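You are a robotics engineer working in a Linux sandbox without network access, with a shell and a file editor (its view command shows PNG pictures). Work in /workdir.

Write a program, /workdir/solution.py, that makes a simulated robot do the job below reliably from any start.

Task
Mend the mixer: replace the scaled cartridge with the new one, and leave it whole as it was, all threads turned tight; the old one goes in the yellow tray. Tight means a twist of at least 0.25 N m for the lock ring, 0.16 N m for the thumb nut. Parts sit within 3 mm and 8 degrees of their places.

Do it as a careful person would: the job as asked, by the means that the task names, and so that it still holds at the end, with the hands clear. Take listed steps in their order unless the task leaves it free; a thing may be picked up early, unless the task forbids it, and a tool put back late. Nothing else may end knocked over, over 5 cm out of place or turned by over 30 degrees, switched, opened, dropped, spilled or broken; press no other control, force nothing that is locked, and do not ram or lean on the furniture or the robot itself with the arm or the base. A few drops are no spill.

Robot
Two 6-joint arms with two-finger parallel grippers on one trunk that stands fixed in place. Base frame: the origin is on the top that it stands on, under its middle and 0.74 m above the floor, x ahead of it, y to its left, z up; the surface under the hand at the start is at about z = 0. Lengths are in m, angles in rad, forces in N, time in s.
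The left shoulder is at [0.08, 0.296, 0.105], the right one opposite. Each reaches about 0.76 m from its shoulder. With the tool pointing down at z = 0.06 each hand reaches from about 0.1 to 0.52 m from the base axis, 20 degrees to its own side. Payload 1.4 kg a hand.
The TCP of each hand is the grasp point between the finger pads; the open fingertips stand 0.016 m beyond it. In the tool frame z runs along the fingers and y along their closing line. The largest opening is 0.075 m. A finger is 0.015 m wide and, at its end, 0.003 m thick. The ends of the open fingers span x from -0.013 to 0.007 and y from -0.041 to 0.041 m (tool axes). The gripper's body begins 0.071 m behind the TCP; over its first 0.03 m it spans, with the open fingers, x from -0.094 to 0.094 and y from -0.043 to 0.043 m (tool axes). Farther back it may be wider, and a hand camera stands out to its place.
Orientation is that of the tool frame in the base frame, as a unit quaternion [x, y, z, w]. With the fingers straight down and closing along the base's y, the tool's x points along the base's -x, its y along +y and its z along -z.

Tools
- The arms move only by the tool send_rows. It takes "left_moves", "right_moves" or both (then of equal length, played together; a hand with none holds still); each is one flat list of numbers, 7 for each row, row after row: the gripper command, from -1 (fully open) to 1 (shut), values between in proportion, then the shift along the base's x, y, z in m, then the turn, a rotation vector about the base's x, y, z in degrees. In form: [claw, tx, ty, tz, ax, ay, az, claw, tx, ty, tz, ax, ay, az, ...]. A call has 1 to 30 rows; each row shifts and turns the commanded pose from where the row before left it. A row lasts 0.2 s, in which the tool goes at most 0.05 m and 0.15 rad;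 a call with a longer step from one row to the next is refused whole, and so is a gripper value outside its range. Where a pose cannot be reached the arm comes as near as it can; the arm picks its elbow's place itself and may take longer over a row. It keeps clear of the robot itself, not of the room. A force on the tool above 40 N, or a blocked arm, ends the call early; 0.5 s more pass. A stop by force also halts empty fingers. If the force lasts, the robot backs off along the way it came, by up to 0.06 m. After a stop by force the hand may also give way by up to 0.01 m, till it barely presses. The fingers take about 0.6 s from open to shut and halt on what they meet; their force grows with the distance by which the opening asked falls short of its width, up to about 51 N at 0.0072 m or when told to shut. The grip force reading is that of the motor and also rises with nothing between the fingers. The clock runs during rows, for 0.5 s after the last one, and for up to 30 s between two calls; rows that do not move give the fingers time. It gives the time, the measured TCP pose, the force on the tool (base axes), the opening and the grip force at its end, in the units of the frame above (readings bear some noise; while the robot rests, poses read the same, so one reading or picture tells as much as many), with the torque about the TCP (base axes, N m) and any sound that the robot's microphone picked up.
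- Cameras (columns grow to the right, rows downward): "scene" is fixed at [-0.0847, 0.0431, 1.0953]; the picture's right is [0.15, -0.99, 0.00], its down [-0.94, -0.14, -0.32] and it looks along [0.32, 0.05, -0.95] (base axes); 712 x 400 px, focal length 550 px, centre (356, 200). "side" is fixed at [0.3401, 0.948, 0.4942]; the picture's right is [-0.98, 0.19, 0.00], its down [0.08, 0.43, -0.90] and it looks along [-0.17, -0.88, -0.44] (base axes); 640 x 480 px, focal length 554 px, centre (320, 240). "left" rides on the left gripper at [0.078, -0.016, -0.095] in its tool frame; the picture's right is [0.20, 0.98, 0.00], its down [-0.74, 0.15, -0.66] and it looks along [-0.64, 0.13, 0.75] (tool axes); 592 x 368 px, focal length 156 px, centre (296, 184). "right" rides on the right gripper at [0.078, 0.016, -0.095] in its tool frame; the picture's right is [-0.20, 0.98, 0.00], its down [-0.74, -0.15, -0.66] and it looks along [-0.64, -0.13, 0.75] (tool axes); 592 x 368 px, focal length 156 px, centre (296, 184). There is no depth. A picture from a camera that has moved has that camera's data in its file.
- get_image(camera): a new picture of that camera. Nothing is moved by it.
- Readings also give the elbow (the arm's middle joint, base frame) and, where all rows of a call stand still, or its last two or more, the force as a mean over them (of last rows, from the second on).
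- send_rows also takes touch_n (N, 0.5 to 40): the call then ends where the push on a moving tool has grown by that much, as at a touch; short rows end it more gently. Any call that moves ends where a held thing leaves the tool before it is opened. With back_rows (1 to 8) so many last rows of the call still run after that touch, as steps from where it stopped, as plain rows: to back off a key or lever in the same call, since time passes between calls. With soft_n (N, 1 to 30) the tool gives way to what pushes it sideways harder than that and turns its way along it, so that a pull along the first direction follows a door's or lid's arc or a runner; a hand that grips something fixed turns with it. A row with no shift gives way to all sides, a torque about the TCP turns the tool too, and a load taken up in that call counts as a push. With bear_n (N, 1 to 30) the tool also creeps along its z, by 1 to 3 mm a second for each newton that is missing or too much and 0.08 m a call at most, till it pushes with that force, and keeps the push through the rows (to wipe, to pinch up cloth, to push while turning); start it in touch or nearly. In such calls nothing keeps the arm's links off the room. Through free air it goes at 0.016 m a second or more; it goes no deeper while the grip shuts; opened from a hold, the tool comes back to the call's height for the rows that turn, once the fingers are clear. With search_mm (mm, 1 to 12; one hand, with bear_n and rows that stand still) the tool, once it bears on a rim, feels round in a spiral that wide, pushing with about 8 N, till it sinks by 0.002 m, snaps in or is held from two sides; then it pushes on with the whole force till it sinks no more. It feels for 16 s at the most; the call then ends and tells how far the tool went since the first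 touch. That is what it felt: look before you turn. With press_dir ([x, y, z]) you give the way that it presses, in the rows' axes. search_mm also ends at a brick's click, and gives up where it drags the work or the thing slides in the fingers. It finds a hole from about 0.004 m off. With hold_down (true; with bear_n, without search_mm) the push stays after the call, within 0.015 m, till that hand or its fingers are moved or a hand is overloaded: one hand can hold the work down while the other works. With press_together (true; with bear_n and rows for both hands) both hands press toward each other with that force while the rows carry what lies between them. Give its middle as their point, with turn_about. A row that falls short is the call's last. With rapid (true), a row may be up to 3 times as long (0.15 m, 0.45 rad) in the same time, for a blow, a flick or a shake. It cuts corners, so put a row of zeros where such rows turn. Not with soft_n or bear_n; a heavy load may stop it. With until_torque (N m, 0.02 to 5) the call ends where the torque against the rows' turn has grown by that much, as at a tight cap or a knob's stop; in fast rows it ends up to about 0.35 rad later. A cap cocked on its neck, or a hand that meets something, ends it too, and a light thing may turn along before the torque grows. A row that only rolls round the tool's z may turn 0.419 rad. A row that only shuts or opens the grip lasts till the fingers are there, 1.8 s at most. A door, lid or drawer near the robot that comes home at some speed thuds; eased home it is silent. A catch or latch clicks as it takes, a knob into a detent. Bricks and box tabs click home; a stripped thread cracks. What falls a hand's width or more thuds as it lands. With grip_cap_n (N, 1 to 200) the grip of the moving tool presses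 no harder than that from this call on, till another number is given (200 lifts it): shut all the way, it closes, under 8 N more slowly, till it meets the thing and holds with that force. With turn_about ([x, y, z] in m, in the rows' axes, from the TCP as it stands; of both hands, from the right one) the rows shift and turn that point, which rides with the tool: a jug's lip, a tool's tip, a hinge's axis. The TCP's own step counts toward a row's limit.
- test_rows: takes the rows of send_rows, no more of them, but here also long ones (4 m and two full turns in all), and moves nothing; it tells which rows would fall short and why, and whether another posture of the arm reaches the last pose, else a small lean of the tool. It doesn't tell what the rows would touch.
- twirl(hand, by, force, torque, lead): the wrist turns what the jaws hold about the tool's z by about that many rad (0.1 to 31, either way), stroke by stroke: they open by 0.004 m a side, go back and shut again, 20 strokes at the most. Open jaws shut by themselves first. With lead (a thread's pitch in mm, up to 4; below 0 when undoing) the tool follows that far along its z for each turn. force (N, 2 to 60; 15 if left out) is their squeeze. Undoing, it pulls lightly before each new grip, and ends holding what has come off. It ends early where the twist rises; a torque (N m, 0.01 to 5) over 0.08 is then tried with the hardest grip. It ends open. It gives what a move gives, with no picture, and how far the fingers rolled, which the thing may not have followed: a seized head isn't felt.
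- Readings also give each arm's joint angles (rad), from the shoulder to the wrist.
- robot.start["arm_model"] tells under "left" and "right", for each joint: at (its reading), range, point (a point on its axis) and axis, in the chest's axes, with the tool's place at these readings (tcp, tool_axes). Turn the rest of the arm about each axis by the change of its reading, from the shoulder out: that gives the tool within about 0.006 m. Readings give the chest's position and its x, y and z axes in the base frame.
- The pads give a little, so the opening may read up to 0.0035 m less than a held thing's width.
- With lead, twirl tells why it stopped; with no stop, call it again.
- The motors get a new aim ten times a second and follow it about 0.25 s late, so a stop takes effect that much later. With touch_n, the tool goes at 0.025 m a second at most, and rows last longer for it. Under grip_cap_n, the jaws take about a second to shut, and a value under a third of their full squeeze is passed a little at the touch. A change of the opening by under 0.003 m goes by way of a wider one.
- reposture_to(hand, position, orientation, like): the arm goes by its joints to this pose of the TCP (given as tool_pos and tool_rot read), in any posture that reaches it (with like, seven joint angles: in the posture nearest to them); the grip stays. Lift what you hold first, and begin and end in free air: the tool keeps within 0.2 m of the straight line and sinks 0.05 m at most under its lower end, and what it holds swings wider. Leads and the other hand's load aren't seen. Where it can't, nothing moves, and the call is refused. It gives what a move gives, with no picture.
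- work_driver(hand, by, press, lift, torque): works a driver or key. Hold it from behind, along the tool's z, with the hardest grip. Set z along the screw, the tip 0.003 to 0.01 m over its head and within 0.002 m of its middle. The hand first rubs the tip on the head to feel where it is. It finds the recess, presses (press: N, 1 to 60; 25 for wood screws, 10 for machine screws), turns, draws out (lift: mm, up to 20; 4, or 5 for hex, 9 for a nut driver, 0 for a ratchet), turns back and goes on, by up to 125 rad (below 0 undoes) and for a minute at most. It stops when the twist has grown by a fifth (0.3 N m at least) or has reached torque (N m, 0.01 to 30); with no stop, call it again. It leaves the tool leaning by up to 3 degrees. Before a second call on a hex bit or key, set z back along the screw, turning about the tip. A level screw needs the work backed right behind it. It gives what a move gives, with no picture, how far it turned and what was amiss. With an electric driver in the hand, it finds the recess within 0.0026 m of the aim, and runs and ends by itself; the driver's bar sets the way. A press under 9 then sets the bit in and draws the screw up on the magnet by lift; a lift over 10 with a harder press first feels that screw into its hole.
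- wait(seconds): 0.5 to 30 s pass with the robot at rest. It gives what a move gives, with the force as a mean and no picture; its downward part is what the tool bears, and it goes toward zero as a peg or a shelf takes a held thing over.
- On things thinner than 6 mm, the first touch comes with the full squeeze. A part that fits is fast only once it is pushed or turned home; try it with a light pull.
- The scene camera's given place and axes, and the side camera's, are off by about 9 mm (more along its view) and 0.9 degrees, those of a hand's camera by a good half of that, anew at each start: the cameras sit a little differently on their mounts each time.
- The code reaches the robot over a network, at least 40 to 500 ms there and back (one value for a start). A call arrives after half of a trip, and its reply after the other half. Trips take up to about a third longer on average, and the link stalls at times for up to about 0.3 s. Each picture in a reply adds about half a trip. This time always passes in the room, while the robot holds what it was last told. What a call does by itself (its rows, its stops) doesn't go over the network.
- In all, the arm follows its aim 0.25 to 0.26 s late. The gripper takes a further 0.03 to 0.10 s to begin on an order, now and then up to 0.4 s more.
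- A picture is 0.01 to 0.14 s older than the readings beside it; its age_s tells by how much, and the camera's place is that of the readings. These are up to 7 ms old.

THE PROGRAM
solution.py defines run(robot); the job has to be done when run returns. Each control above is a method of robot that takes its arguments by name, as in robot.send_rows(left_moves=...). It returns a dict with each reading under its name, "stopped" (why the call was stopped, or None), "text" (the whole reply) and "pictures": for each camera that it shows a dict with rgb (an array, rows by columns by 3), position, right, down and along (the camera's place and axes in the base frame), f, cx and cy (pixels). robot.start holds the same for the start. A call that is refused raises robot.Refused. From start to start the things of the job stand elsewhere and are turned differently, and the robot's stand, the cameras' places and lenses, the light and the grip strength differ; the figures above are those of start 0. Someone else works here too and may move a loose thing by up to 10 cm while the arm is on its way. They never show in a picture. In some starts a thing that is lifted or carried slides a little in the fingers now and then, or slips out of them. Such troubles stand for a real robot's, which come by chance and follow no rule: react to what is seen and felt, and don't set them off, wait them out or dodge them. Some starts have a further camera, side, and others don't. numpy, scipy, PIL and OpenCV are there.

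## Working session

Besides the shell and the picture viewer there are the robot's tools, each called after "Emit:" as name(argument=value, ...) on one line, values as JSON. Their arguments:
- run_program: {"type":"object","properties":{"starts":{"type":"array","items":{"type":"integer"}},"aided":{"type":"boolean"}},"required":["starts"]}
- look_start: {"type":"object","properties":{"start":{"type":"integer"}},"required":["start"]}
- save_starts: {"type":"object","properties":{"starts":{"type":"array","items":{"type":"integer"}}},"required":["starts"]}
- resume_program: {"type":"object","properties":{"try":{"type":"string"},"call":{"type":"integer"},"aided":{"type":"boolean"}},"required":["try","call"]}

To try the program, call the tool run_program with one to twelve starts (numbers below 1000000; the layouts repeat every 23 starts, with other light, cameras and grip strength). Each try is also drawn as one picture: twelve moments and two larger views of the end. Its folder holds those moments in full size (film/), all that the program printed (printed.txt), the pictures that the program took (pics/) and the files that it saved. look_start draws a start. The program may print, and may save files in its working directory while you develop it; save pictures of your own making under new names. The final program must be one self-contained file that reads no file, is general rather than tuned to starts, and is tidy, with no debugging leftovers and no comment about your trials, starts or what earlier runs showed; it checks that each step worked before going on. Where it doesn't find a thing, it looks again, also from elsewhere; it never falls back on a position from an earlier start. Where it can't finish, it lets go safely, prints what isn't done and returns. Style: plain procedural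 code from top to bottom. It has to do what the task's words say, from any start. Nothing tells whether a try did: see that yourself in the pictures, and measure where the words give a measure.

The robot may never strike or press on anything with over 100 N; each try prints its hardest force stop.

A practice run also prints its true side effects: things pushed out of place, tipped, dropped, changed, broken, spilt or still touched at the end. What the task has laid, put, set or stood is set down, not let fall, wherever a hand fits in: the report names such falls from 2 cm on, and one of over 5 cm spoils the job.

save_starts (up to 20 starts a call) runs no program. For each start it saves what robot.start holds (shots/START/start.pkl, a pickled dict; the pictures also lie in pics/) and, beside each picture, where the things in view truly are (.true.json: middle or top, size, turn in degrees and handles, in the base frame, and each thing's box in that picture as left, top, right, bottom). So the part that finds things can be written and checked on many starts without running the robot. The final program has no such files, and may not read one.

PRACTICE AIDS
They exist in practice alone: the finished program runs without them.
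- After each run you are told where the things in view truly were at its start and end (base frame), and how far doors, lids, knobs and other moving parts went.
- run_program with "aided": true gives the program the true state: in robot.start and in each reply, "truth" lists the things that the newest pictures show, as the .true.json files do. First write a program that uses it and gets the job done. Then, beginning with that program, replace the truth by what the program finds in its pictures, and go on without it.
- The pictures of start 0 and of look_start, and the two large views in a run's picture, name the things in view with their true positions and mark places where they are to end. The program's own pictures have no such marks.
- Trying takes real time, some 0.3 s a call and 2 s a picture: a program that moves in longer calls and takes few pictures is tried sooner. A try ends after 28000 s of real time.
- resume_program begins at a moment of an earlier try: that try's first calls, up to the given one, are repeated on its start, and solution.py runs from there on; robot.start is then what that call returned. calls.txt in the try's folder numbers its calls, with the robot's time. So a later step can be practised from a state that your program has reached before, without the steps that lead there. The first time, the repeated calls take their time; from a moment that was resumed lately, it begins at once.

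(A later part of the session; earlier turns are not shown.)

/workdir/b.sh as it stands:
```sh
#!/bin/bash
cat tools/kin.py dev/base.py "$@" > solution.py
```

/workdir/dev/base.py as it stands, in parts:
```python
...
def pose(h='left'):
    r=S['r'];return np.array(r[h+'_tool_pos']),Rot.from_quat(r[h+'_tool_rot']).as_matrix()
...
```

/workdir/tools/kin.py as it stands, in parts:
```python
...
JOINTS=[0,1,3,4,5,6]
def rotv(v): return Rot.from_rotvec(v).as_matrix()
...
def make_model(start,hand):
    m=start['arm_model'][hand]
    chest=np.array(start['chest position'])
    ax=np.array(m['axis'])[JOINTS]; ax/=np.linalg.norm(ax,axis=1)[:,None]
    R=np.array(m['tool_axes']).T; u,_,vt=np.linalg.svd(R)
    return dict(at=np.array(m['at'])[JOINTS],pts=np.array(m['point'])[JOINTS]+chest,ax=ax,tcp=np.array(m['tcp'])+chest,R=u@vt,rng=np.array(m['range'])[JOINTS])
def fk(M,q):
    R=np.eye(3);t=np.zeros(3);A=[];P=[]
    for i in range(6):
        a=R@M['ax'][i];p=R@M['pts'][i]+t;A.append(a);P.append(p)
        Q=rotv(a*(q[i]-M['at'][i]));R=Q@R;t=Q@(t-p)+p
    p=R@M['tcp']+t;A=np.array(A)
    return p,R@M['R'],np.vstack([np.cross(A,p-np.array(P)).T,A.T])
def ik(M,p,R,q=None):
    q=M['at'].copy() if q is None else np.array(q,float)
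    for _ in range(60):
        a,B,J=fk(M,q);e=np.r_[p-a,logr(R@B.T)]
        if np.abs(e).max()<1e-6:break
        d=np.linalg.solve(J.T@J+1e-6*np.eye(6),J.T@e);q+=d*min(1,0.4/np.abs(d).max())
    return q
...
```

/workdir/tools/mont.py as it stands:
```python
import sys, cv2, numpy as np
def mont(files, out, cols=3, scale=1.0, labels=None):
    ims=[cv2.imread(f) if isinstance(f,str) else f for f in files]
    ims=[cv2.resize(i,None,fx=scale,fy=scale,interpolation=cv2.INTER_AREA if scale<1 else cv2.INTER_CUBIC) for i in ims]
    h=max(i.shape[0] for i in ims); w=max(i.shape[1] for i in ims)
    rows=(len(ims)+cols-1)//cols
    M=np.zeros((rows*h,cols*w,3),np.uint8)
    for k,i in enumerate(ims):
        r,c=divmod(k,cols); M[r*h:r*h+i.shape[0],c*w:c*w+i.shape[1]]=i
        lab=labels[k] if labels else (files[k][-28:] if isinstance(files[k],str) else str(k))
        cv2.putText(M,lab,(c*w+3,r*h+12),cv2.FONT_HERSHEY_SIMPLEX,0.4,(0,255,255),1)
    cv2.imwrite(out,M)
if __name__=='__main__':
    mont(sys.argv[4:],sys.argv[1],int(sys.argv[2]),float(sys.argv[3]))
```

View /workdir/v/a.png

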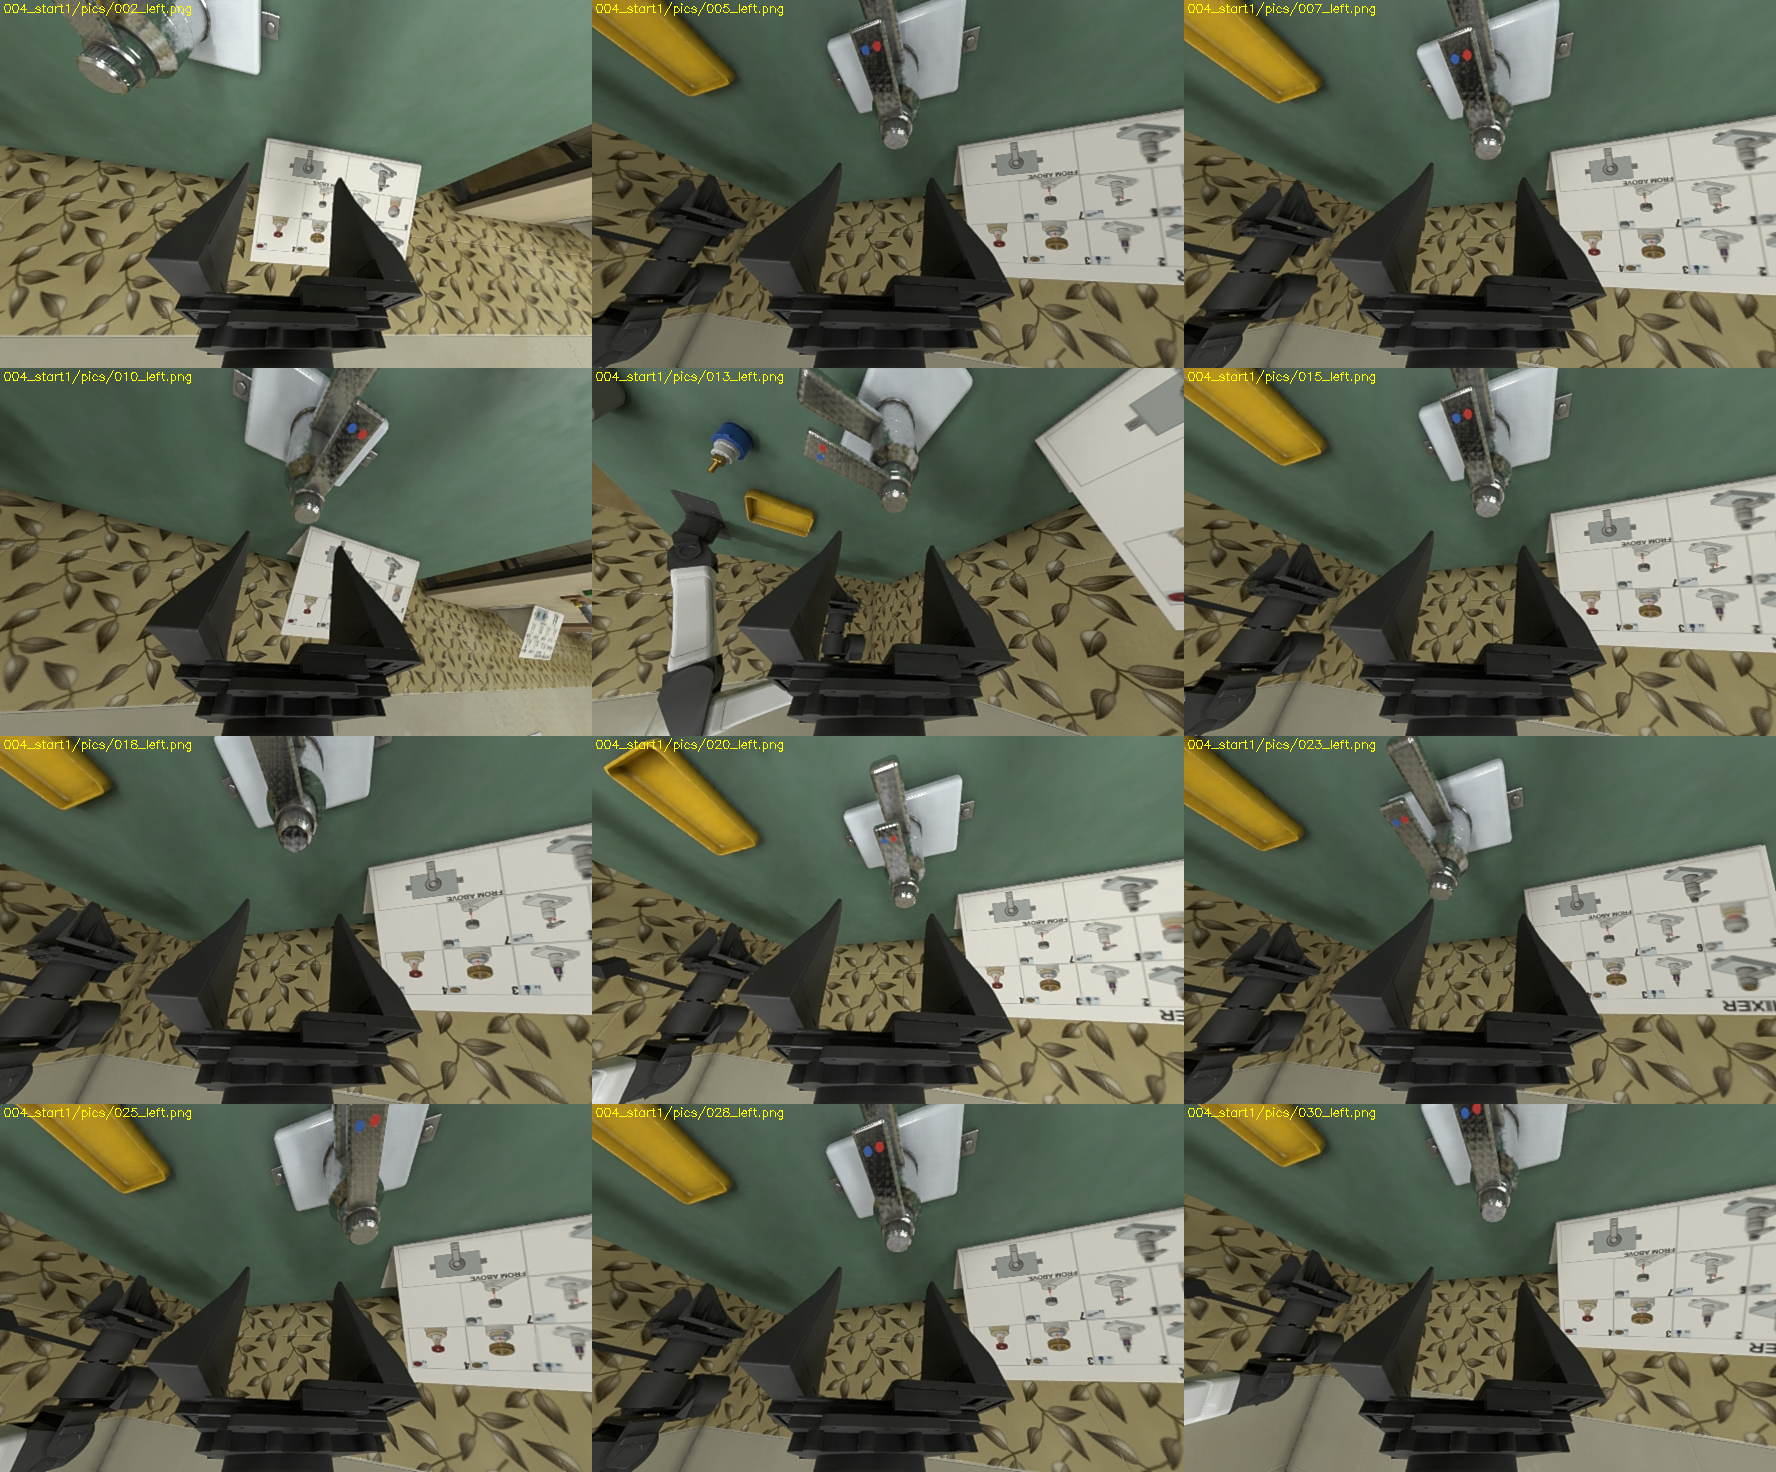

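```bash
cd /workdir; cat > tools/ana.py <<'E'
import sys,pickle;sys.path.insert(0,'/workdir/tools')
from kin import *
np.set_printoptions(precision=3,suppress=True,linewidth=200)
def load(run):
    import glob
    return pickle.load(open(glob.glob(f'/workdir/runs/{run:03d}_*/log.pkl')[0],'rb'))
E
python3 - <<'E'
import sys;sys.path.insert(0,'tools')
from ana import *
L=load(4);M=make_model(L[0],'left');qp=M['at'];cp=qp
n=0
for d in L:
    if 'cmd' not in d: continue
    n+=1
    if n>46: break
    q=np.array(d['left_joint angles'])[JOINTS];qc=ik(M,*d['cmd'],q)
    J=fk(M,q)[2];tau=J.T@np.r_[d['left_mean force'],d['left_ft_torque']]
    f=lambda a:' '.join('%5.0f'%x for x in a)
    print(d['tag'],'dcmd',f((qc-cp)*1e3),'| err',f((q-qc)*1e3),'| tau',f(tau*100));cp=qc
E
python3 tools/mont.py v/a.png 3 1 $(ls runs/004_start1/pics/*left.png | sed -n '14,25p')
```

```text
go dcmd    12  -406   122   -35    20     9 | err    -5     6   -10     3   -11    -5 | tau   -23   -70  -173  -111     9   -10
go dcmd   470   133  -153    72    -7   -21 | err    -5   -11    15   -11    -7     2 | tau   -23   100   243   162     5    -5
go dcmd     0   -20    86   -66     0     0 | err    -3     7   -11    11    -7     2 | tau   -31   -67  -146   -85     7    -3
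go dcmd    32   -27   -29    53   230   700 | err    -6    15    23   -17   -16    -9 | tau   -36   100    96    11    11   -12
go dcmd   -65    -0    -0     0  -461 -1400 | err    10   -13    20   -12    15     9 | tau    56    97   241   158   -18    27
go dcmd    33    47   -57    13   230   700 | err    -3   -13    19   -15    -7    -3 | tau   -38    93   229   150    17   -12
go dcmd   -54   154  -194    41   -14   -52 | err     9   -14    19   -15     7    10 | tau    34   128   257   179   -14     8
go dcmd   120  -290   344   -54    31   116 | err    -6    16   -12     9   -10    -6 | tau   -28   -61  -180  -112    11    -9
go dcmd  -216    56   -59     5   -56  -209 | err    11   -19    28     5    14    15 | tau    28    89   230   155   -12    13
go dcmd   278   193  -230    37    72   268 | err    -0   -11    12   -11   -11    -2 | tau   -31   102   236   164    13   -12
go dcmd  -129  -113   140   -29   -33  -124 | err    11    18   -21    13    14    10 | tau    35   -69  -192  -133   -13    10
go dcmd     0  -128    43   -90     0     0 | err     7    17   -15    16     9     7 | tau    42   -79  -202  -137   -19    11
go dcmd   196   307  -229   101    50   190 | err    -4   -12    15    -8   -10    -7 | tau   -41   135   259   177    13   -17Traceback (most recent call last):
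  File "<stdin>", line 10, in <module>
KeyError: 'left_mean force'
```

View /workdir/v/a.png

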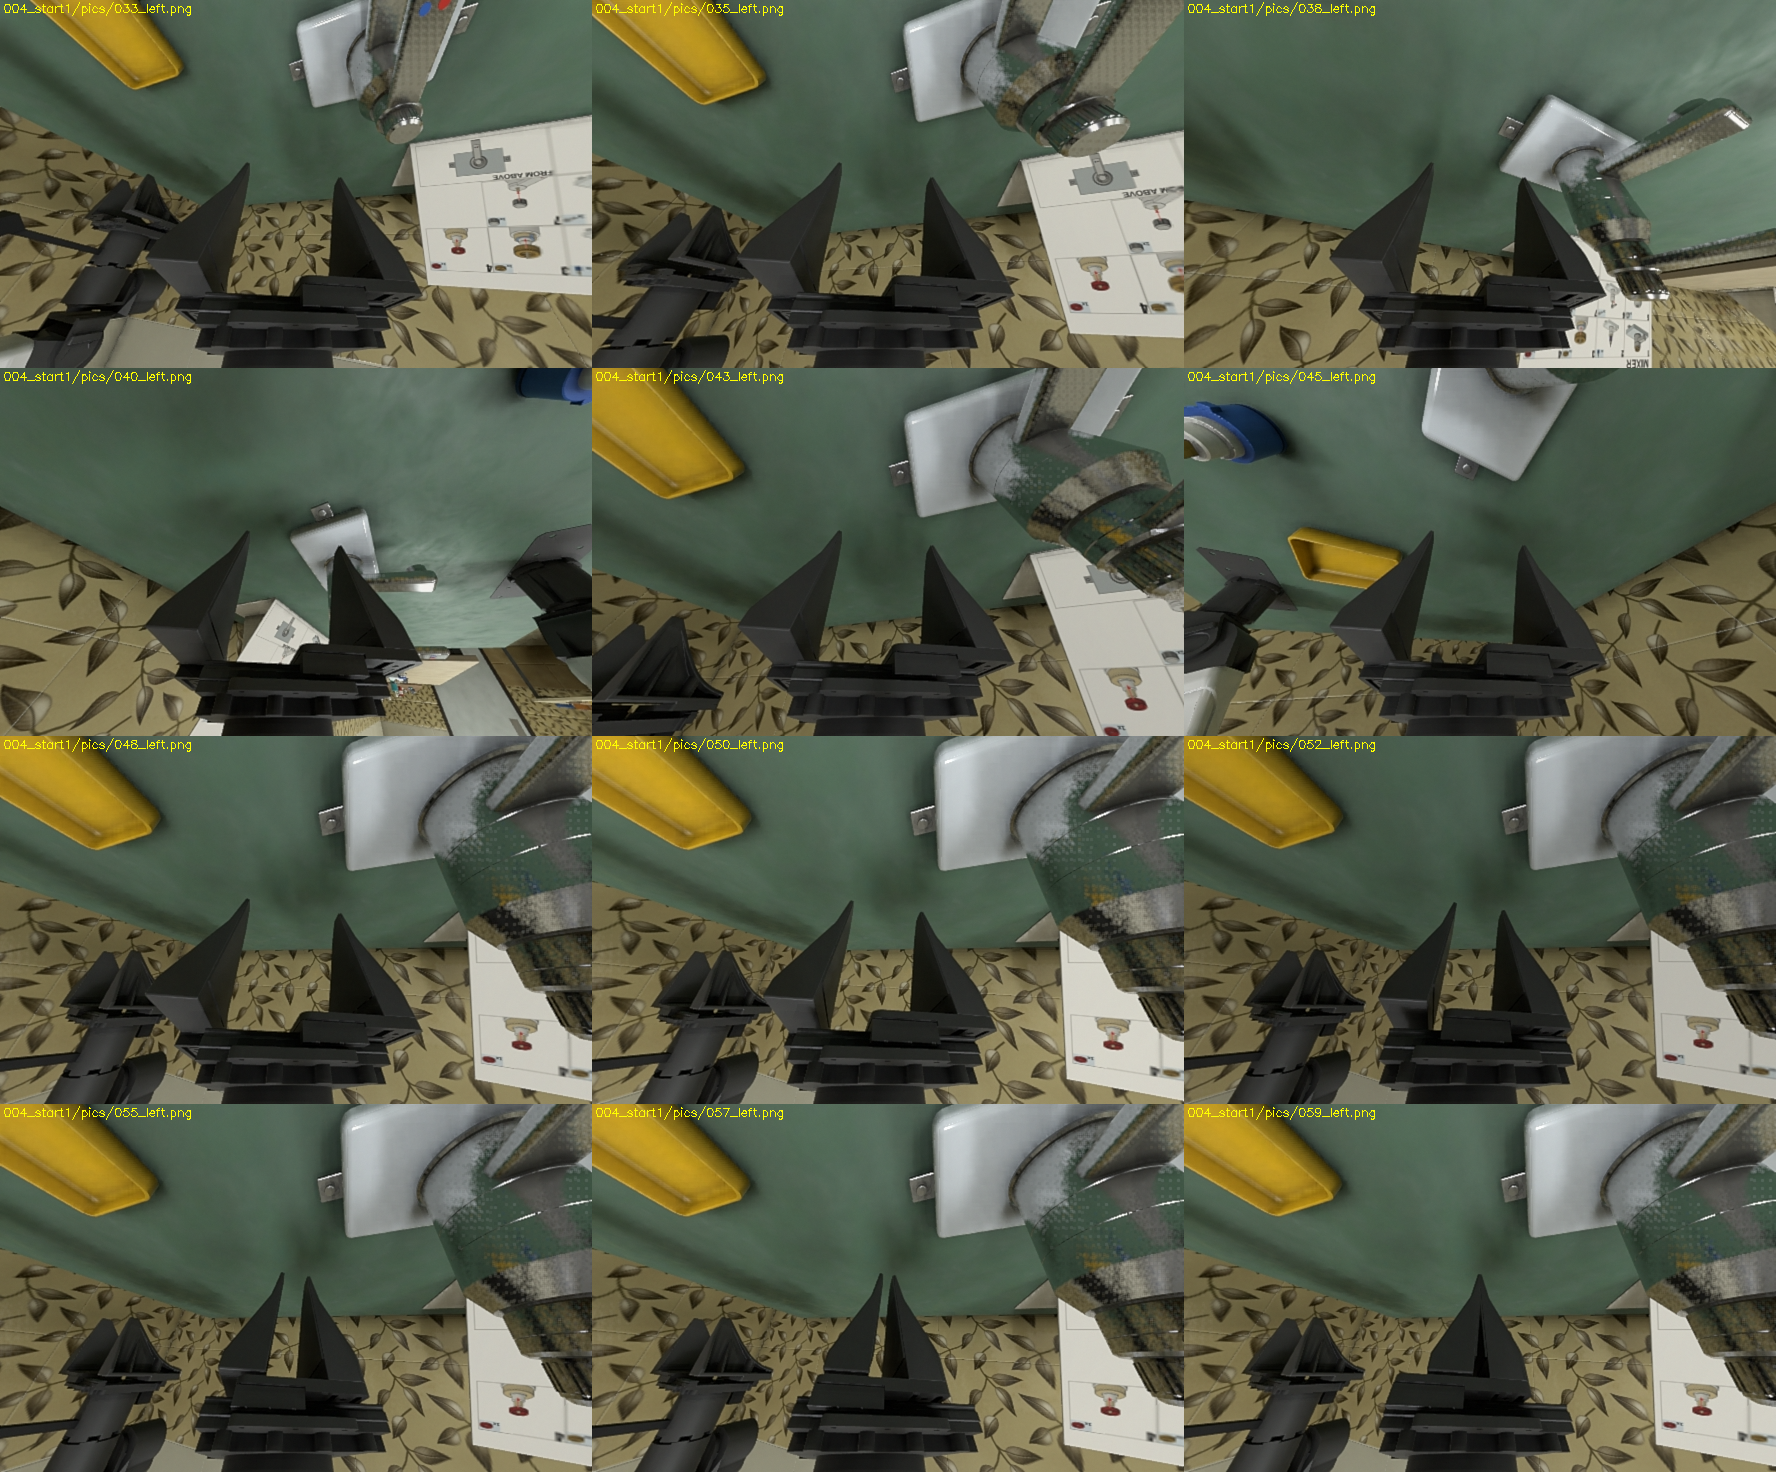

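```bash
cd /workdir
python3 - <<'E'
import sys;sys.path.insert(0,'tools')
from ana import *
from mont import mont
import cv2
L=load(4);P=[d for d in L[1:] if 'pictures' in d]
ims=[P[1]['pictures']['left']['rgb'][0:190,210:410,::-1],P[6].get('pictures')['left']['rgb'][0:190,210:410,::-1],P[14]['pictures']['left']['rgb'][80:270,290:490,::-1],P[4]['pictures']['left']['rgb'][20:210,80:280,::-1],P[18]['pictures']['left']['rgb'][0:190,300:500,::-1],P[22]['pictures']['left']['rgb'][120:310,200:400,::-1]]
mont(ims,'v/a.png',3,3.2)
print({k:v for k,v in P[1]['pictures']['left'].items() if k!='rgb'})
for d in P[:4]:
    c=d['pictures']['left'];s=d['state'];R=Rot.from_quat(s['left_tool_rot']).as_matrix()
    print(R.T@(c['position']-s['left_tool_pos'])*1000,R.T@c['right'],R.T@c['down'],R.T@c['along'])
print(P[1]['truth'])
E
```

```text
{'position': array([0.242, 0.183, 0.281]), 'right': array([ 0.286,  0.956, -0.063]), 'down': array([ 0.551, -0.11 ,  0.827]), 'along': array([ 0.784, -0.271, -0.558]), 'f': 156.0, 'cx': 296.0, 'cy': 184.0, 'age_s': 0.022}
[ 78.506 -16.843 -95.615] [0.204 0.979 0.001] [-0.739  0.154 -0.656] [-0.642  0.133  0.755]
[ 78.383 -17.022 -95.264] [0.202 0.979 0.004] [-0.739  0.155 -0.656] [-0.643  0.13   0.755]
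[ 78.201 -17.247 -95.292] [0.205 0.979 0.002] [-0.738  0.156 -0.656] [-0.643  0.133  0.755]
[ 78.388 -16.542 -95.592] [0.204 0.979 0.001] [-0.74   0.155 -0.654] [-0.64   0.133  0.757]
[{'name': 'new cartridge', 'centre': [0.16, 0.007, 0.043], 'size': [0.034, 0.037, 0.086], 'yaw': -179.0, 'tilt': 0, 'foot_top_z': [0.0, 0.086]}, {'name': 'mixer handle', 'centre': [0.308, 0.15, 0.136], 'size': [0.032, 0.096, 0.02], 'yaw': -90.0, 'tilt': 0, 'foot_top_z': [0.126, 0.146]}, {'name': 'cover dome', 'centre': [0.34, 0.15, 0.109], 'size': [0.053, 0.053, 0.033], 'yaw': -90.0, 'tilt': 0, 'foot_top_z': [0.092, 0.125]}, {'name': 'thumb nut', 'centre': [0.34, 0.15, 0.154], 'size': [0.025, 0.025, 0.016], 'yaw': -90.0, 'tilt': 0, 'foot_top_z': [0.146, 0.162]}, {'name': 'yellow tray', 'top': [0.227, -0.153, 0.004], 'size': [0.124, 0.094], 'yaw': -1.0}, {'name': 'scrap tray', 'centre': [0.227, -0.153, 0.013], 'size': [0.13, 0.1, 0.025], 'yaw': -1.0, 'tilt': 0, 'foot_top_z': [0.0, 0.025]}, {'name': 'leaflet', 'centre': [0.63, 0.463, 0.133], 'size': [0.42, 0.193, 0.265], 'yaw': -89.0, 'tilt': 0, 'foot_top_z': [0.0, 0.265]}]
```

View /workdir/v/a.png

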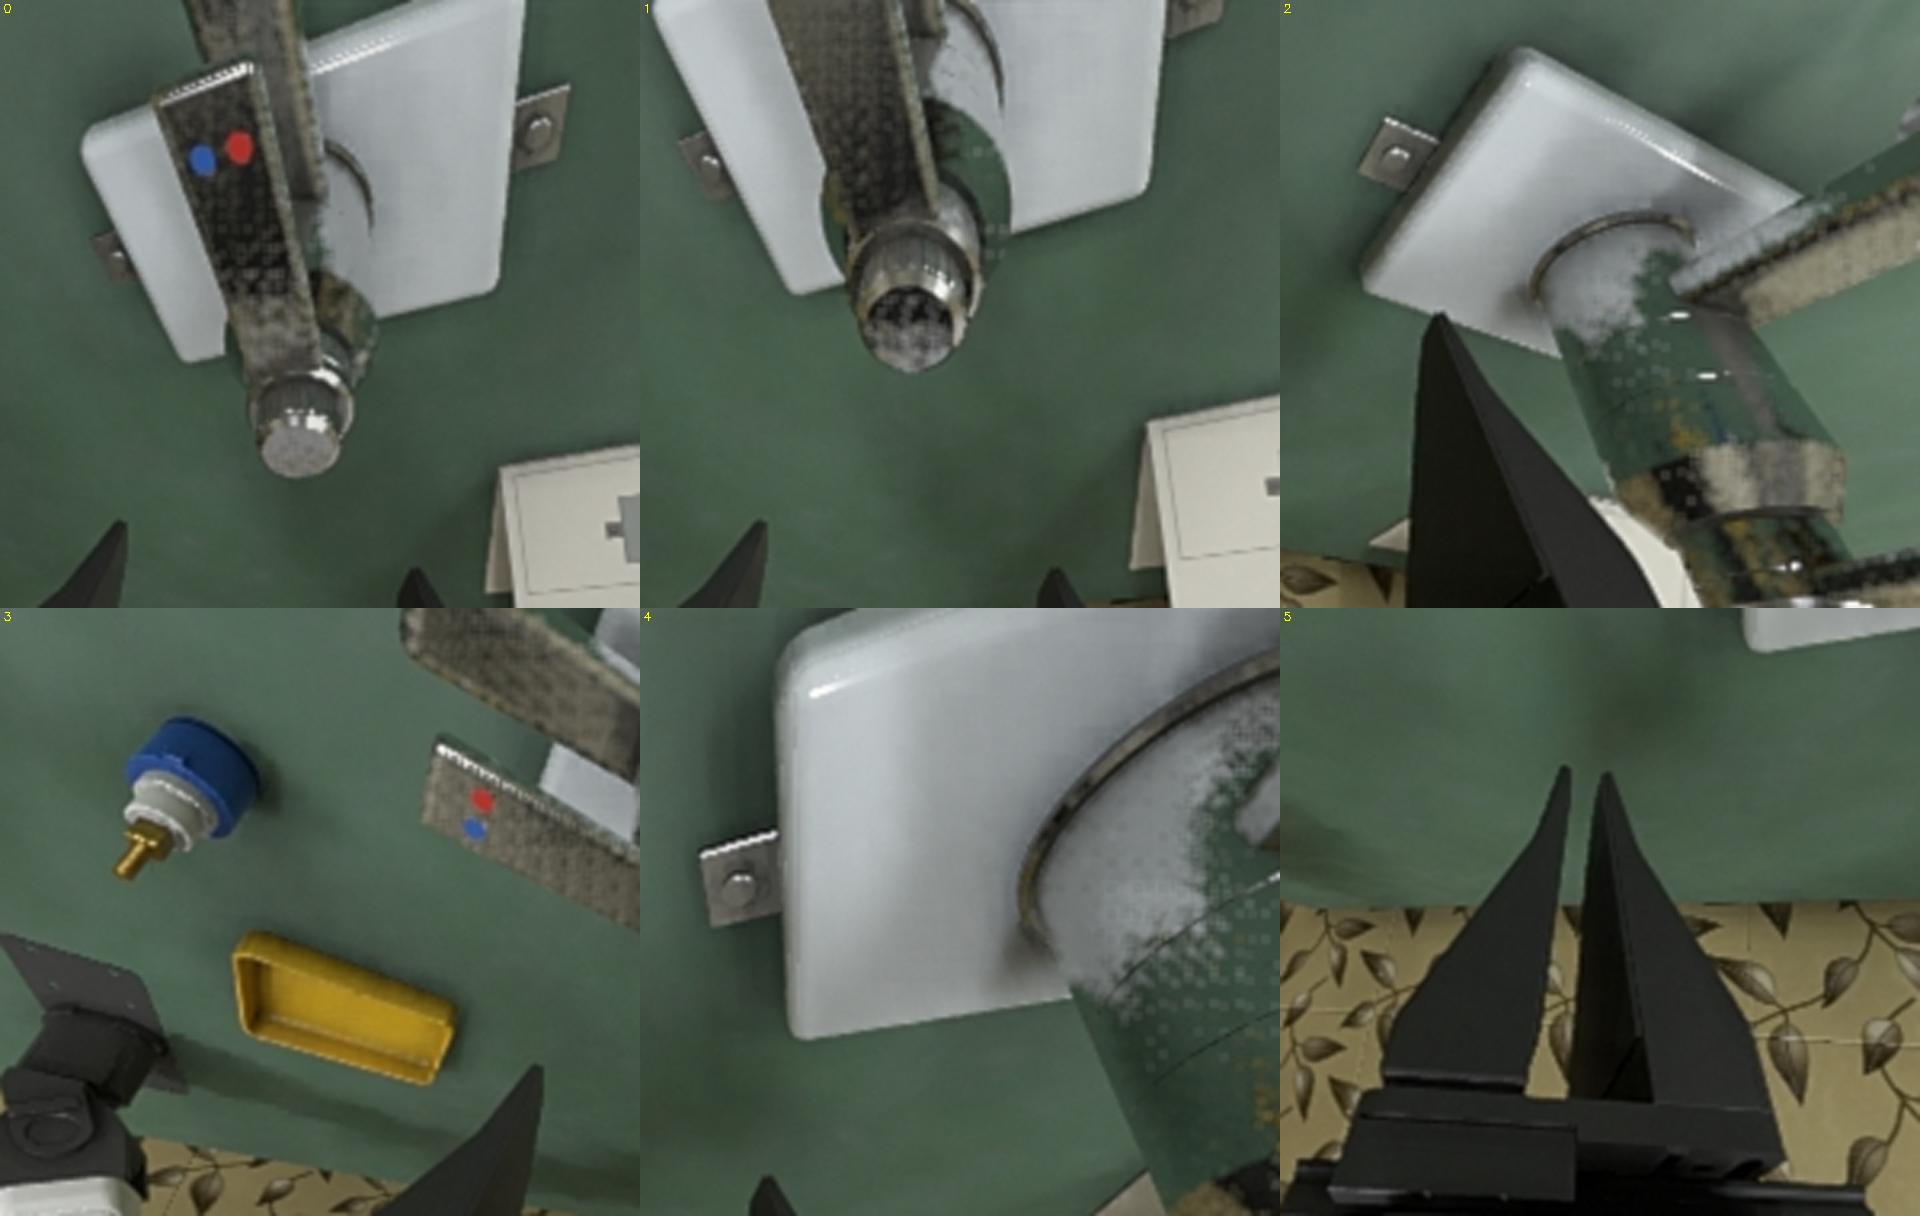

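```bash
cd /workdir; cat > tools/vis.py <<'E'
import cv2
from scipy.ndimage import map_coordinates, gaussian_filter1d
def cam_of(pic):
    R=np.array([pic['right'],pic['down'],pic['along']],float).T;u,_,vt=np.linalg.svd(R)
    return dict(p=np.array(pic['position'],float),R=u@vt,f=pic['f'],c=np.array([pic['cx'],pic['cy']])-0.5,rgb=np.asarray(pic['rgb']))
def project(cam,X):
    Y=(np.asarray(X,float)-cam['p'])@cam['R']
    return cam['f']*Y[...,:2]/np.maximum(Y[...,2:],1e-3)+cam['c']
def ray(cam,uv):
    uv=np.asarray(uv,float);d=np.concatenate([(uv-cam['c'])/cam['f'],np.ones(uv.shape[:-1]+(1,))],-1)
    return d@cam['R'].T
def on_plane(cam,uv,z):
    d=ray(cam,uv);return cam['p']+d*((z-cam['p'][2])/d[...,2:])
def lathe(*rz,n=48):
    a=np.arange(n)*2*np.pi/n
    return np.vstack([np.c_[r*np.cos(a),r*np.sin(a),np.full(n,z)] for r,z in rz])
def box(x,y,z,r=0):
    C=np.array([[a,b,c] for a in(x[0]+r,x[1]-r) for b in(y[0]+r,y[1]-r) for c in(z[0]+r,z[1]-r)])
    if not r:return C
    ball=lathe(*[(r*np.cos(e),r*np.sin(e)) for e in np.linspace(-np.pi/2,np.pi/2,13)],n=16)
    return (C[:,None]+ball).reshape(-1,3)
def outline(cam,X,step=2.0):
    uv=project(cam,X);h=cv2.convexHull(uv.astype(np.float32),returnPoints=False)[:,0];h=np.r_[h,h[0]]
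    e=np.diff(uv[h],axis=0);l=np.linalg.norm(e,axis=1)+1e-9;s=np.r_[0,np.cumsum(l)]
    t=np.arange(step/2,s[-1],max(step,s[-1]/400));k=np.searchsorted(s,t)-1;a=((t-s[k])/l[k])[:,None]
    n=np.c_[e[k,1],-e[k,0]]/l[k,None]
    return h[k],h[k+1],a,n
def hull_mask(cam,pieces,grow=0):
    m=np.zeros(cam['rgb'].shape[:2],np.uint8)
    for X in pieces:
        cv2.fillConvexPoly(m,cv2.convexHull(np.round(np.clip(project(cam,X),-3000,3000)*8).astype(np.int32)),1,shift=3)
    return cv2.dilate(m,cv2.getStructuringElement(cv2.MORPH_ELLIPSE,(2*grow+1,)*2)) if grow else m
def sample(img,uv): return map_coordinates(img,[uv[...,1],uv[...,0]],order=1,mode='nearest')
def draw(cam,pieces,z=3,img=None,col=(0,255,255)):
    if img is None: img=cv2.resize(np.ascontiguousarray(cam['rgb'][:,:,::-1]),None,fx=z,fy=z,interpolation=cv2.INTER_CUBIC)
    for X in pieces:
        cv2.polylines(img,[cv2.convexHull(np.round((np.clip(project(cam,X),-3000,3000)+.5)*z*8-4).astype(np.int32))],True,col,1,cv2.LINE_AA,3)
    return img
E
cat > tools/V.py <<'E'
import sys;sys.path.insert(0,'/workdir/tools')
from ana import *
from mont import mont
import json
exec(open('/workdir/tools/vis.py').read())
from scipy.optimize import least_squares
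E
cat > dev/plate1.py <<'E'
import sys;sys.path.insert(0,'/workdir/tools')
from V import *
def mixer(a=0.045,b=0.07,h=0.018,r=0.004):
    return box((-a,a),(-b,b),(0,h),r)
OCC=[lathe((.028,.018),(.028,.11),(.018,.125)),lathe((.017,.12),(.017,.162)),box((-.082,0),(-.012,.012),(.136,.148)),box((-.1,0),(-.014,.014),(.04,.075)),box((-.01,.01),(-.092,-.07),(0,.004)),box((-.01,.01),(.07,.092),(0,.004))]
if __name__=='__main__':
    ims=[]
    for s,c in [(12,'side'),(20,'side'),(0,'side'),(21,'side'),(19,'scene'),(3,'scene')]:
        d=pickle.load(open(f'shots/{s}/start.pkl','rb'));cam=cam_of(d['pictures'][c])
        t=json.load(open(f'shots/{s}/pics/000_{c}.true.json'))['things'];dm=[x for x in t if x['name']=='cover dome'][0]
        m=np.array(dm['centre']);u=project(cam,m);b=dm['box'];cam['c']=cam['c']+np.array([b[0]+b[2],b[1]+b[3]])/2-.5-u
        m[2]=0
        im=draw(cam,[mixer()+m]+[o+m for o in OCC],4);u=((project(cam,m+[0,0,.06]))*4).astype(int)
        ims.append(im[u[1]-310:u[1]+290,u[0]-300:u[0]+300])
    mont(ims,'v/a.png',3,1)
E
python3 dev/plate1.py
```

```text
(no output)
```

View /workdir/v/a.png

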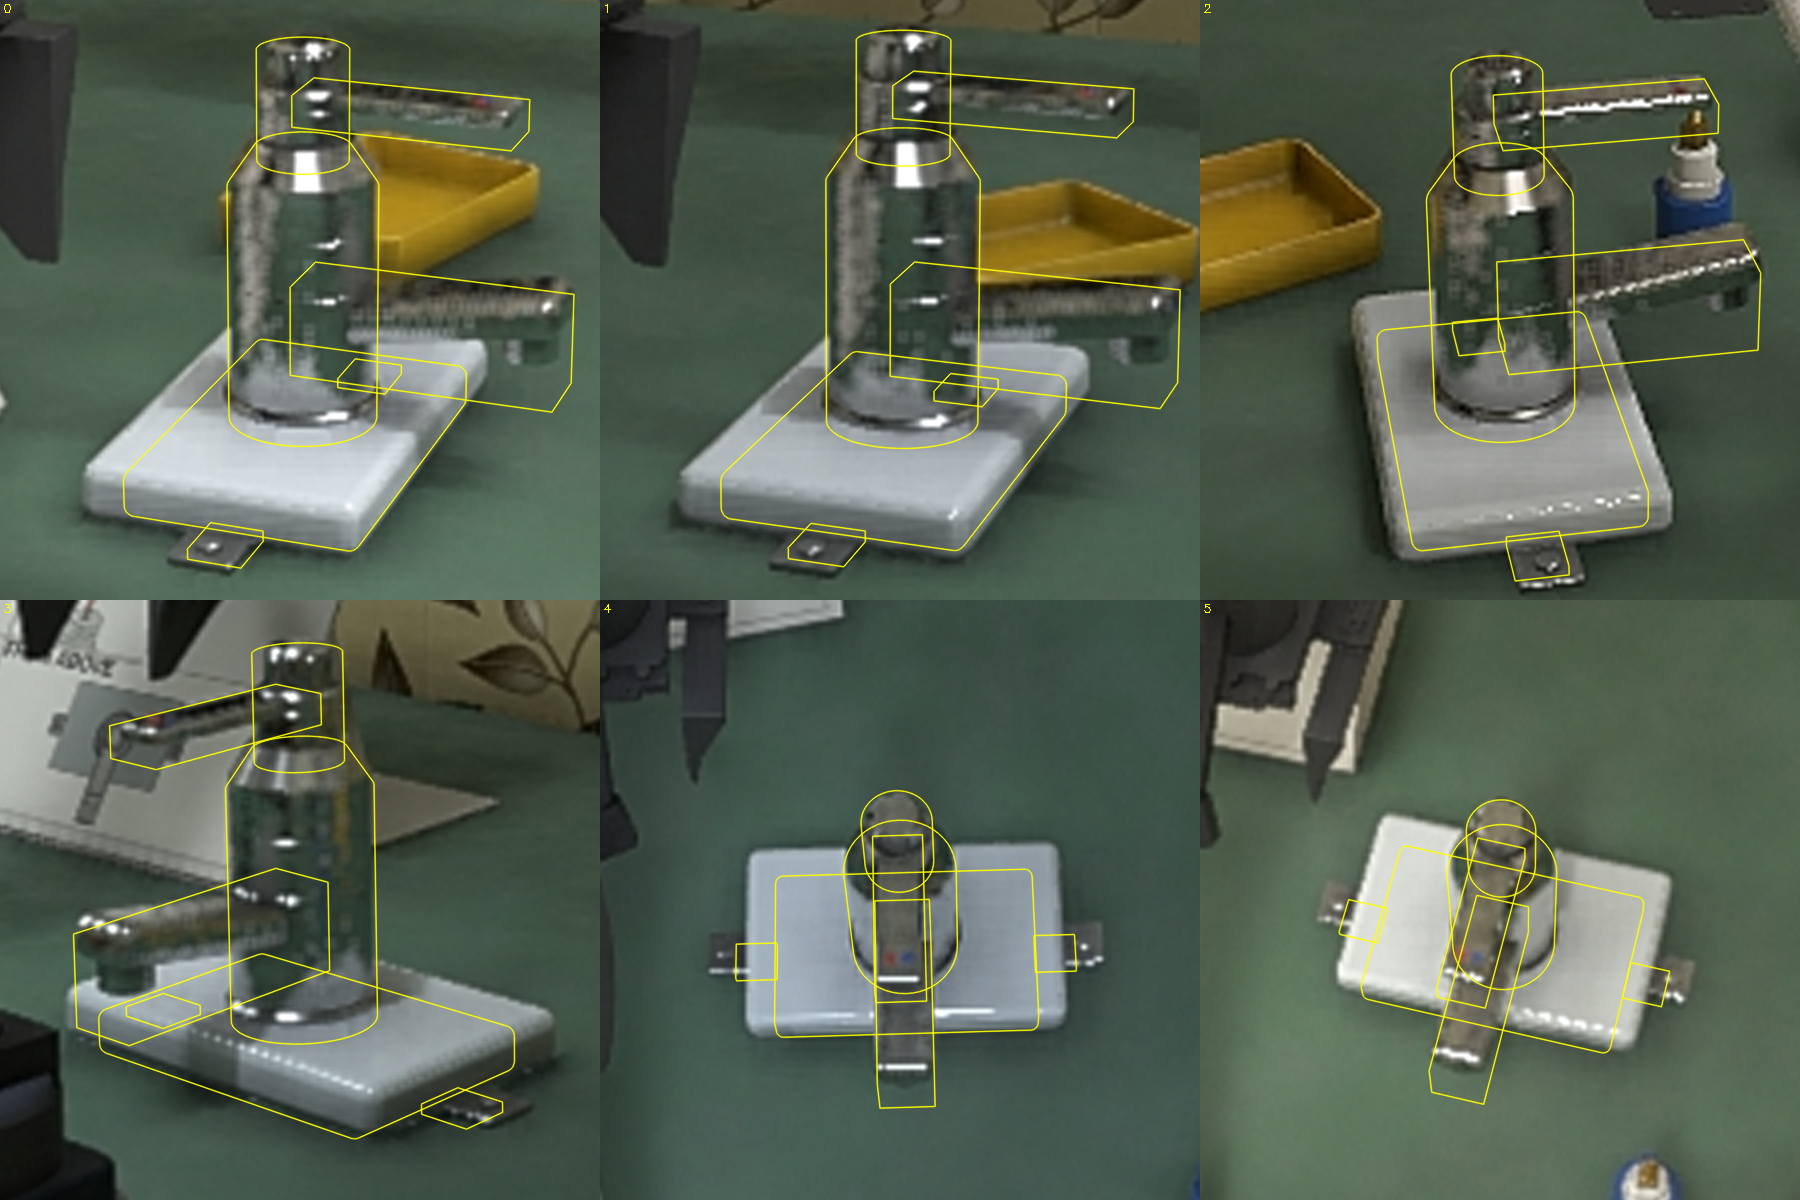

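```bash
cd /workdir; cat > dev/plate2.py <<'E'
import sys;sys.path.insert(0,'/workdir/tools')
from V import *
OCC=[lathe((.030,.018),(.028,.11),(.018,.125)),lathe((.017,.12),(.017,.162)),box((-.082,0),(-.012,.012),(.136,.148)),box((-.1,0),(-.014,.014),(.05,.082)),box((-.013,.013),(-.108,-.088),(0,.004)),box((-.013,.013),(.088,.108),(0,.004))]
def edges(cam,X,occ,reach):
    rgb=cam['rgb'].astype(float);ch=(rgb[...,0]+rgb[...,2])/2;gr=np.log((rgb[...,1]+8)/(ch+8))
    i,j,a,n=outline(cam,X);uv=project(cam,X[i]*(1-a)+X[j]*a)
    H,W=ch.shape
    ok=(sample(hull_mask(cam,occ,2),uv)==0)&(uv[:,0]>4)&(uv[:,1]>4)&(uv[:,0]<W-5)&(uv[:,1]<H-5)
    t=np.arange(-reach-3,reach+3.01,.25);P=uv[:,None]+t[:,None]*n[:,None];tan=np.c_[-n[:,1],n[:,0]][:,None]
    prof=sum(sample(ch,P+k*tan) for k in(-1,0,1))/3;g=sample(gr,P)
    d=-gaussian_filter1d(prof,2.,axis=1,order=1)*4
    sc=d*(np.roll(g,-10,1)>0.13)*(np.roll(g,8,1)<0.12);sc[:,:12]=0;sc[:,-12:]=0
    k=sc.argmax(1);r=np.arange(len(k));ok&=(sc[r,k]>4)&(d[r,k]>=d[r,k-1])&(d[r,k]>=d[r,np.minimum(k+1,len(t)-1)])
    k=np.clip(k,1,len(t)-2);off=t[k]+.25*.5*(d[r,k-1]-d[r,k+1])/np.minimum(d[r,k-1]-2*d[r,k]+d[r,k+1],-1e-6)
    return i[ok],j[ok],a[ok],n[ok],(uv+off[:,None]*n)[ok]
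def plate(p): return box((p[0],p[1]),(-p[2],p[2]),(p[3],p[4]),p[5])
def moved(cam,x,about):
    Q=rotv(x[3:6]);return dict(cam,p=Q@(cam['p']-about)+about+x[:3],R=Q@cam['R'])
if __name__=='__main__':
    V=[]
    for s in range(23):
      for c in('side','scene'):
        d=pickle.load(open(f'shots/{s}/start.pkl','rb'));cam=cam_of(d['pictures'][c])
        t=json.load(open(f'shots/{s}/pics/000_{c}.true.json'))['things'];dm=[x for x in t if x['name']=='cover dome']
        if not dm or 'box' not in dm[0]:continue
        m=np.array(dm[0]['centre']);obs=[]
        for x in t:
            if x['name'] in('cover dome','thumb nut','new cartridge') and 'box' in x:
                b=x['box'];obs.append((np.array(x['centre']),np.array([b[0]+b[2],b[1]+b[3]])/2-.5))
        du=np.median([o[1]-project(cam,o[0]) for o in obs],0);cam['R']=cam['R']@rotv([du[1]/cam['f'],-du[0]/cam['f'],0])
        m[2]=0;V.append(dict(cam=cam,m=m,obs=obs,x=np.zeros(6)))
    p=np.array([-.05,.055,.085,0,.023,.004])
    for reach in(5,3,2,2):
        for v in V:v['e']=edges(moved(v['cam'],v['x'],v['cam']['p']),plate(p)+v['m'],[o+v['m'] for o in OCC],reach)
        def res(v,p,x,X):
            cam=moved(v['cam'],x,v['cam']['p']);i,j,a,n,t=v['e'];X=X+v['m']
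            return np.r_[((project(cam,X[i]*(1-a)+X[j]*a)-t)*n).sum(1)/.4,np.ravel([project(cam,o[0])-o[1] for o in v['obs']])/.6,x[:3]/.007,x[3:]/.01]
        for it in range(4):
            X=plate(p);Xs=[plate(p+1e-5*e) for e in np.eye(6)];A=np.eye(6)*1e4;B=np.zeros(6);keep=[]
            for v in V:
                r=res(v,p,v['x'],X);w=1/(1+(r/1.5)**2);w[-6:]=1
                Jp=np.array([res(v,p,v['x'],Y)-r for Y in Xs]).T/1e-5;Jx=np.array([res(v,p,v['x']+1e-5*e,X)-r for e in np.eye(6)]).T/1e-5
                Hi=np.linalg.inv(Jx.T*w@Jx);C=Jx.T*w@Jp;g=Jx.T*w@r
                A+=Jp.T*w@Jp-C.T@Hi@C;B+=Jp.T*w@r-C.T@Hi@g;keep.append((Hi,C,g))
            dp=-np.linalg.solve(A,B);p=p+dp
            for v,(Hi,C,g) in zip(V,keep):v['x']=v['x']-Hi@(g+C@dp)
        print(p*1000,np.sqrt(np.diag(np.linalg.inv(A)))*1000,sum(len(v['e'][0]) for v in V))
E
python3 dev/plate2.py
```

```text
[-50.114  53.969  84.5     4.848  26.43    7.416] [0.17  0.19  0.103 0.243 0.255 0.276] 2768
[-50.212  54.063  84.642   4.89   26.061   7.321] [0.167 0.188 0.103 0.236 0.249 0.218] 2733
[-50.189  54.049  84.623   4.883  26.034   7.24 ] [0.167 0.189 0.103 0.237 0.25  0.222] 2712
[-50.19   54.044  84.623   4.875  26.056   7.257] [0.167 0.188 0.103 0.237 0.249 0.223] 2709
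```

```bash
cd /workdir; cat > dev/plate3.py <<'E'
import sys;sys.path.insert(0,'/workdir/tools');sys.path.insert(0,'/workdir/dev')
from V import *
from plate2 import *
def mount_of(s,h='left'):
    c=cam_of(s['pictures'][h]);m=s['arm_model'][h];R=np.array(m['tool_axes']).T
    return R.T@(c['p']-s[h+'_tool_pos']),R.T@c['R']
def handcam(d,mount,M,h='left'):
    s=d['state'];cam=cam_of(d['pictures'][h]);p=np.array(s[h+'_tool_pos']);R=Rot.from_quat(s[h+'_tool_rot']).as_matrix()
    return dict(cam,p=p+R@mount[0],R=R@mount[1],tp=p,tR=R)
def fingers(cam,w):
    return [cam['tp']+np.array([[x,s*(w/2+y),z] for x,y,z in[(-.013,-.002,.018),(.007,-.002,.018),(-.013,.005,.018),(.007,.005,.018),(.035,-.002,-.065),(.035,.035,-.065),(-.08,0,-.065)]])@cam['tR'].T for s in(1,-1)]+[cam['tp']+box((-.09,.02),(-.06,.06),(-.09,-.06))@cam['tR'].T]
if __name__=='__main__':
    L=load(4);M=make_model(L[0],'left');mount=mount_of(L[0]);print(mount)
    m=np.array([.34,.15,0]);X=plate([-.0502,.054,.0846,.0048,.026,.007])+m;ims=[];x=np.zeros(6)
    for d in [d for d in L[1:] if 'pictures' in d][:19]:
        c0=handcam(d,mount,M);occ=[o+m for o in OCC]+fingers(c0,.075)
        for reach in(20,14,8,4,2,2):
            i,j,a,n,t=edges(moved(c0,x,c0['tp']),X,occ,reach)
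            f=lambda x:np.r_[((project(moved(c0,x,c0['tp']),X[i]*(1-a)+X[j]*a)-t)*n).sum(1)/(.1*reach+.1),x[:3]/.01,x[3:]/.08]
            o=least_squares(f,x,loss='cauchy',x_scale=.01);x=o.x
        print(d['state']['left_tool_pos'],x[:3]*1000,np.degrees(x[3:]),len(i),np.std(o.fun[:-6])*.3,np.sqrt(np.diag(np.linalg.inv(o.jac.T@o.jac)))[:3]*1000)
        im=draw(moved(c0,x,c0['tp']),[X,lathe((.0125,.146),(.0125,.162))+m,lathe((.0265,.092),(.0265,.11))+m],2)
        for u in t:cv2.circle(im,tuple(((u+.5)*2).astype(int)),1,(0,0,255),-1)
        ims.append(im[:420,300:900])
    mont([ims[k] for k in(1,3,4,6,7,8,9,12,14)],'v/a.png',3,1)
E
python3 dev/plate3.py
```

```text
(array([ 0.079, -0.017, -0.095]), array([[ 0.203, -0.74 , -0.641],
       [ 0.979,  0.154,  0.132],
       [ 0.001, -0.655,  0.756]]))
[0.3587, 0.2937, 0.2105] [ 2.191  1.239 -0.146] [ 1.521 -3.063  1.05 ] 62 0.10070571211123142 [9.184 4.044 8.81 ]
[0.3394, 0.1506, 0.2098] [-0.888 -3.807  1.357] [-0.258 -3.612  0.963] 97 0.10520066562925248 [0.882 0.95  0.214]
[0.3399, 0.1501, 0.196] [-1.048 -3.139  1.336] [-0.31  -3.675  1.09 ] 109 0.08233703977241451 [0.722 0.828 0.179]
[0.3411, 0.1487, 0.2002] [-0.182 -5.143  1.627] [-0.248 -3.236  1.101] 72 0.12452477699293575 [1.667 1.17  0.312]
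[0.338, 0.1497, 0.2087] [ 2.951 -2.682  2.487] [-0.397 -2.701  0.597] 50 0.05465421590088097 [10.242  5.287  1.895]
[0.3393, 0.1505, 0.2092] [-0.73  -3.162  1.45 ] [-0.28  -3.638  1.068] 96 0.09265607162324437 [0.878 0.96  0.199]
[0.3785, 0.1479, 0.2097] [-2.693 -3.17   1.773] [-0.306 -3.92   0.683] 88 0.0866933590806003 [2.338 2.171 0.326]
[0.3013, 0.1491, 0.2088] [-0.762 -4.136  1.384] [-0.341 -3.533  0.978] 108 0.09575133186907113 [0.827 1.082 0.423]
[0.3319, 0.201, 0.2077] [ 2.499 -2.298  2.642] [ 0.449 -2.73   0.881] 77 0.09235011170136051 [8.704 2.165 4.   ]
[0.3389, 0.0995, 0.2103] [-0.788 -5.986  1.571] [-0.485 -3.287  1.102] 108 0.07970529976075189 [1.24  1.042 0.547]
[0.3408, 0.1478, 0.2097] [-0.901 -4.57   1.353] [-0.146 -3.635  0.693] 101 0.09529576266466615 [0.865 0.966 0.199]
[0.3397, 0.1488, 0.2387] [-1.018 -4.006  3.74 ] [-0.497 -3.561  0.906] 80 0.0787520399005408 [2.903 2.094 0.265]
[0.3387, 0.0711, 0.201] [-0.588 -6.113  1.642] [-0.882 -2.961  1.109] 71 0.10797516542460131 [6.564 3.014 3.278]
[0.3591, 0.0404, 0.1551] [ 0.205 -5.835  0.017] [-0.606 -2.463  0.918] 89 0.14761977020134873 [7.744 1.024 1.884]
[0.3529, 0.0314, 0.0989] [ -4.08  -16.318  -3.215] [ 1.27  -2.672  0.556] 47 0.33638692411594606 [1.607 3.707 2.285]
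[0.3568, 0.0294, 0.0996] [-4.282 14.474 -0.789] [-1.059 -3.068  0.442] 35 0.12742088854068534 [3.573 1.072 1.282]
[0.3588, 0.0401, 0.1071] [-1.708 -6.012 -2.069] [-0.325 -3.097  0.841] 113 0.12289169179187656 [0.532 0.397 0.594]
[0.3624, 0.036, 0.1074] [-0.626 -4.568  0.033] [-1.897 -2.618  0.386] 51 0.05403514758914644 [4.795 3.402 2.49 ]
[0.3537, 0.0317, 0.1001] [-2.978 -8.918  4.128] [-0.661 -1.515  0.978] 64 0.26984386068969346 [3.386 0.568 3.165]
```

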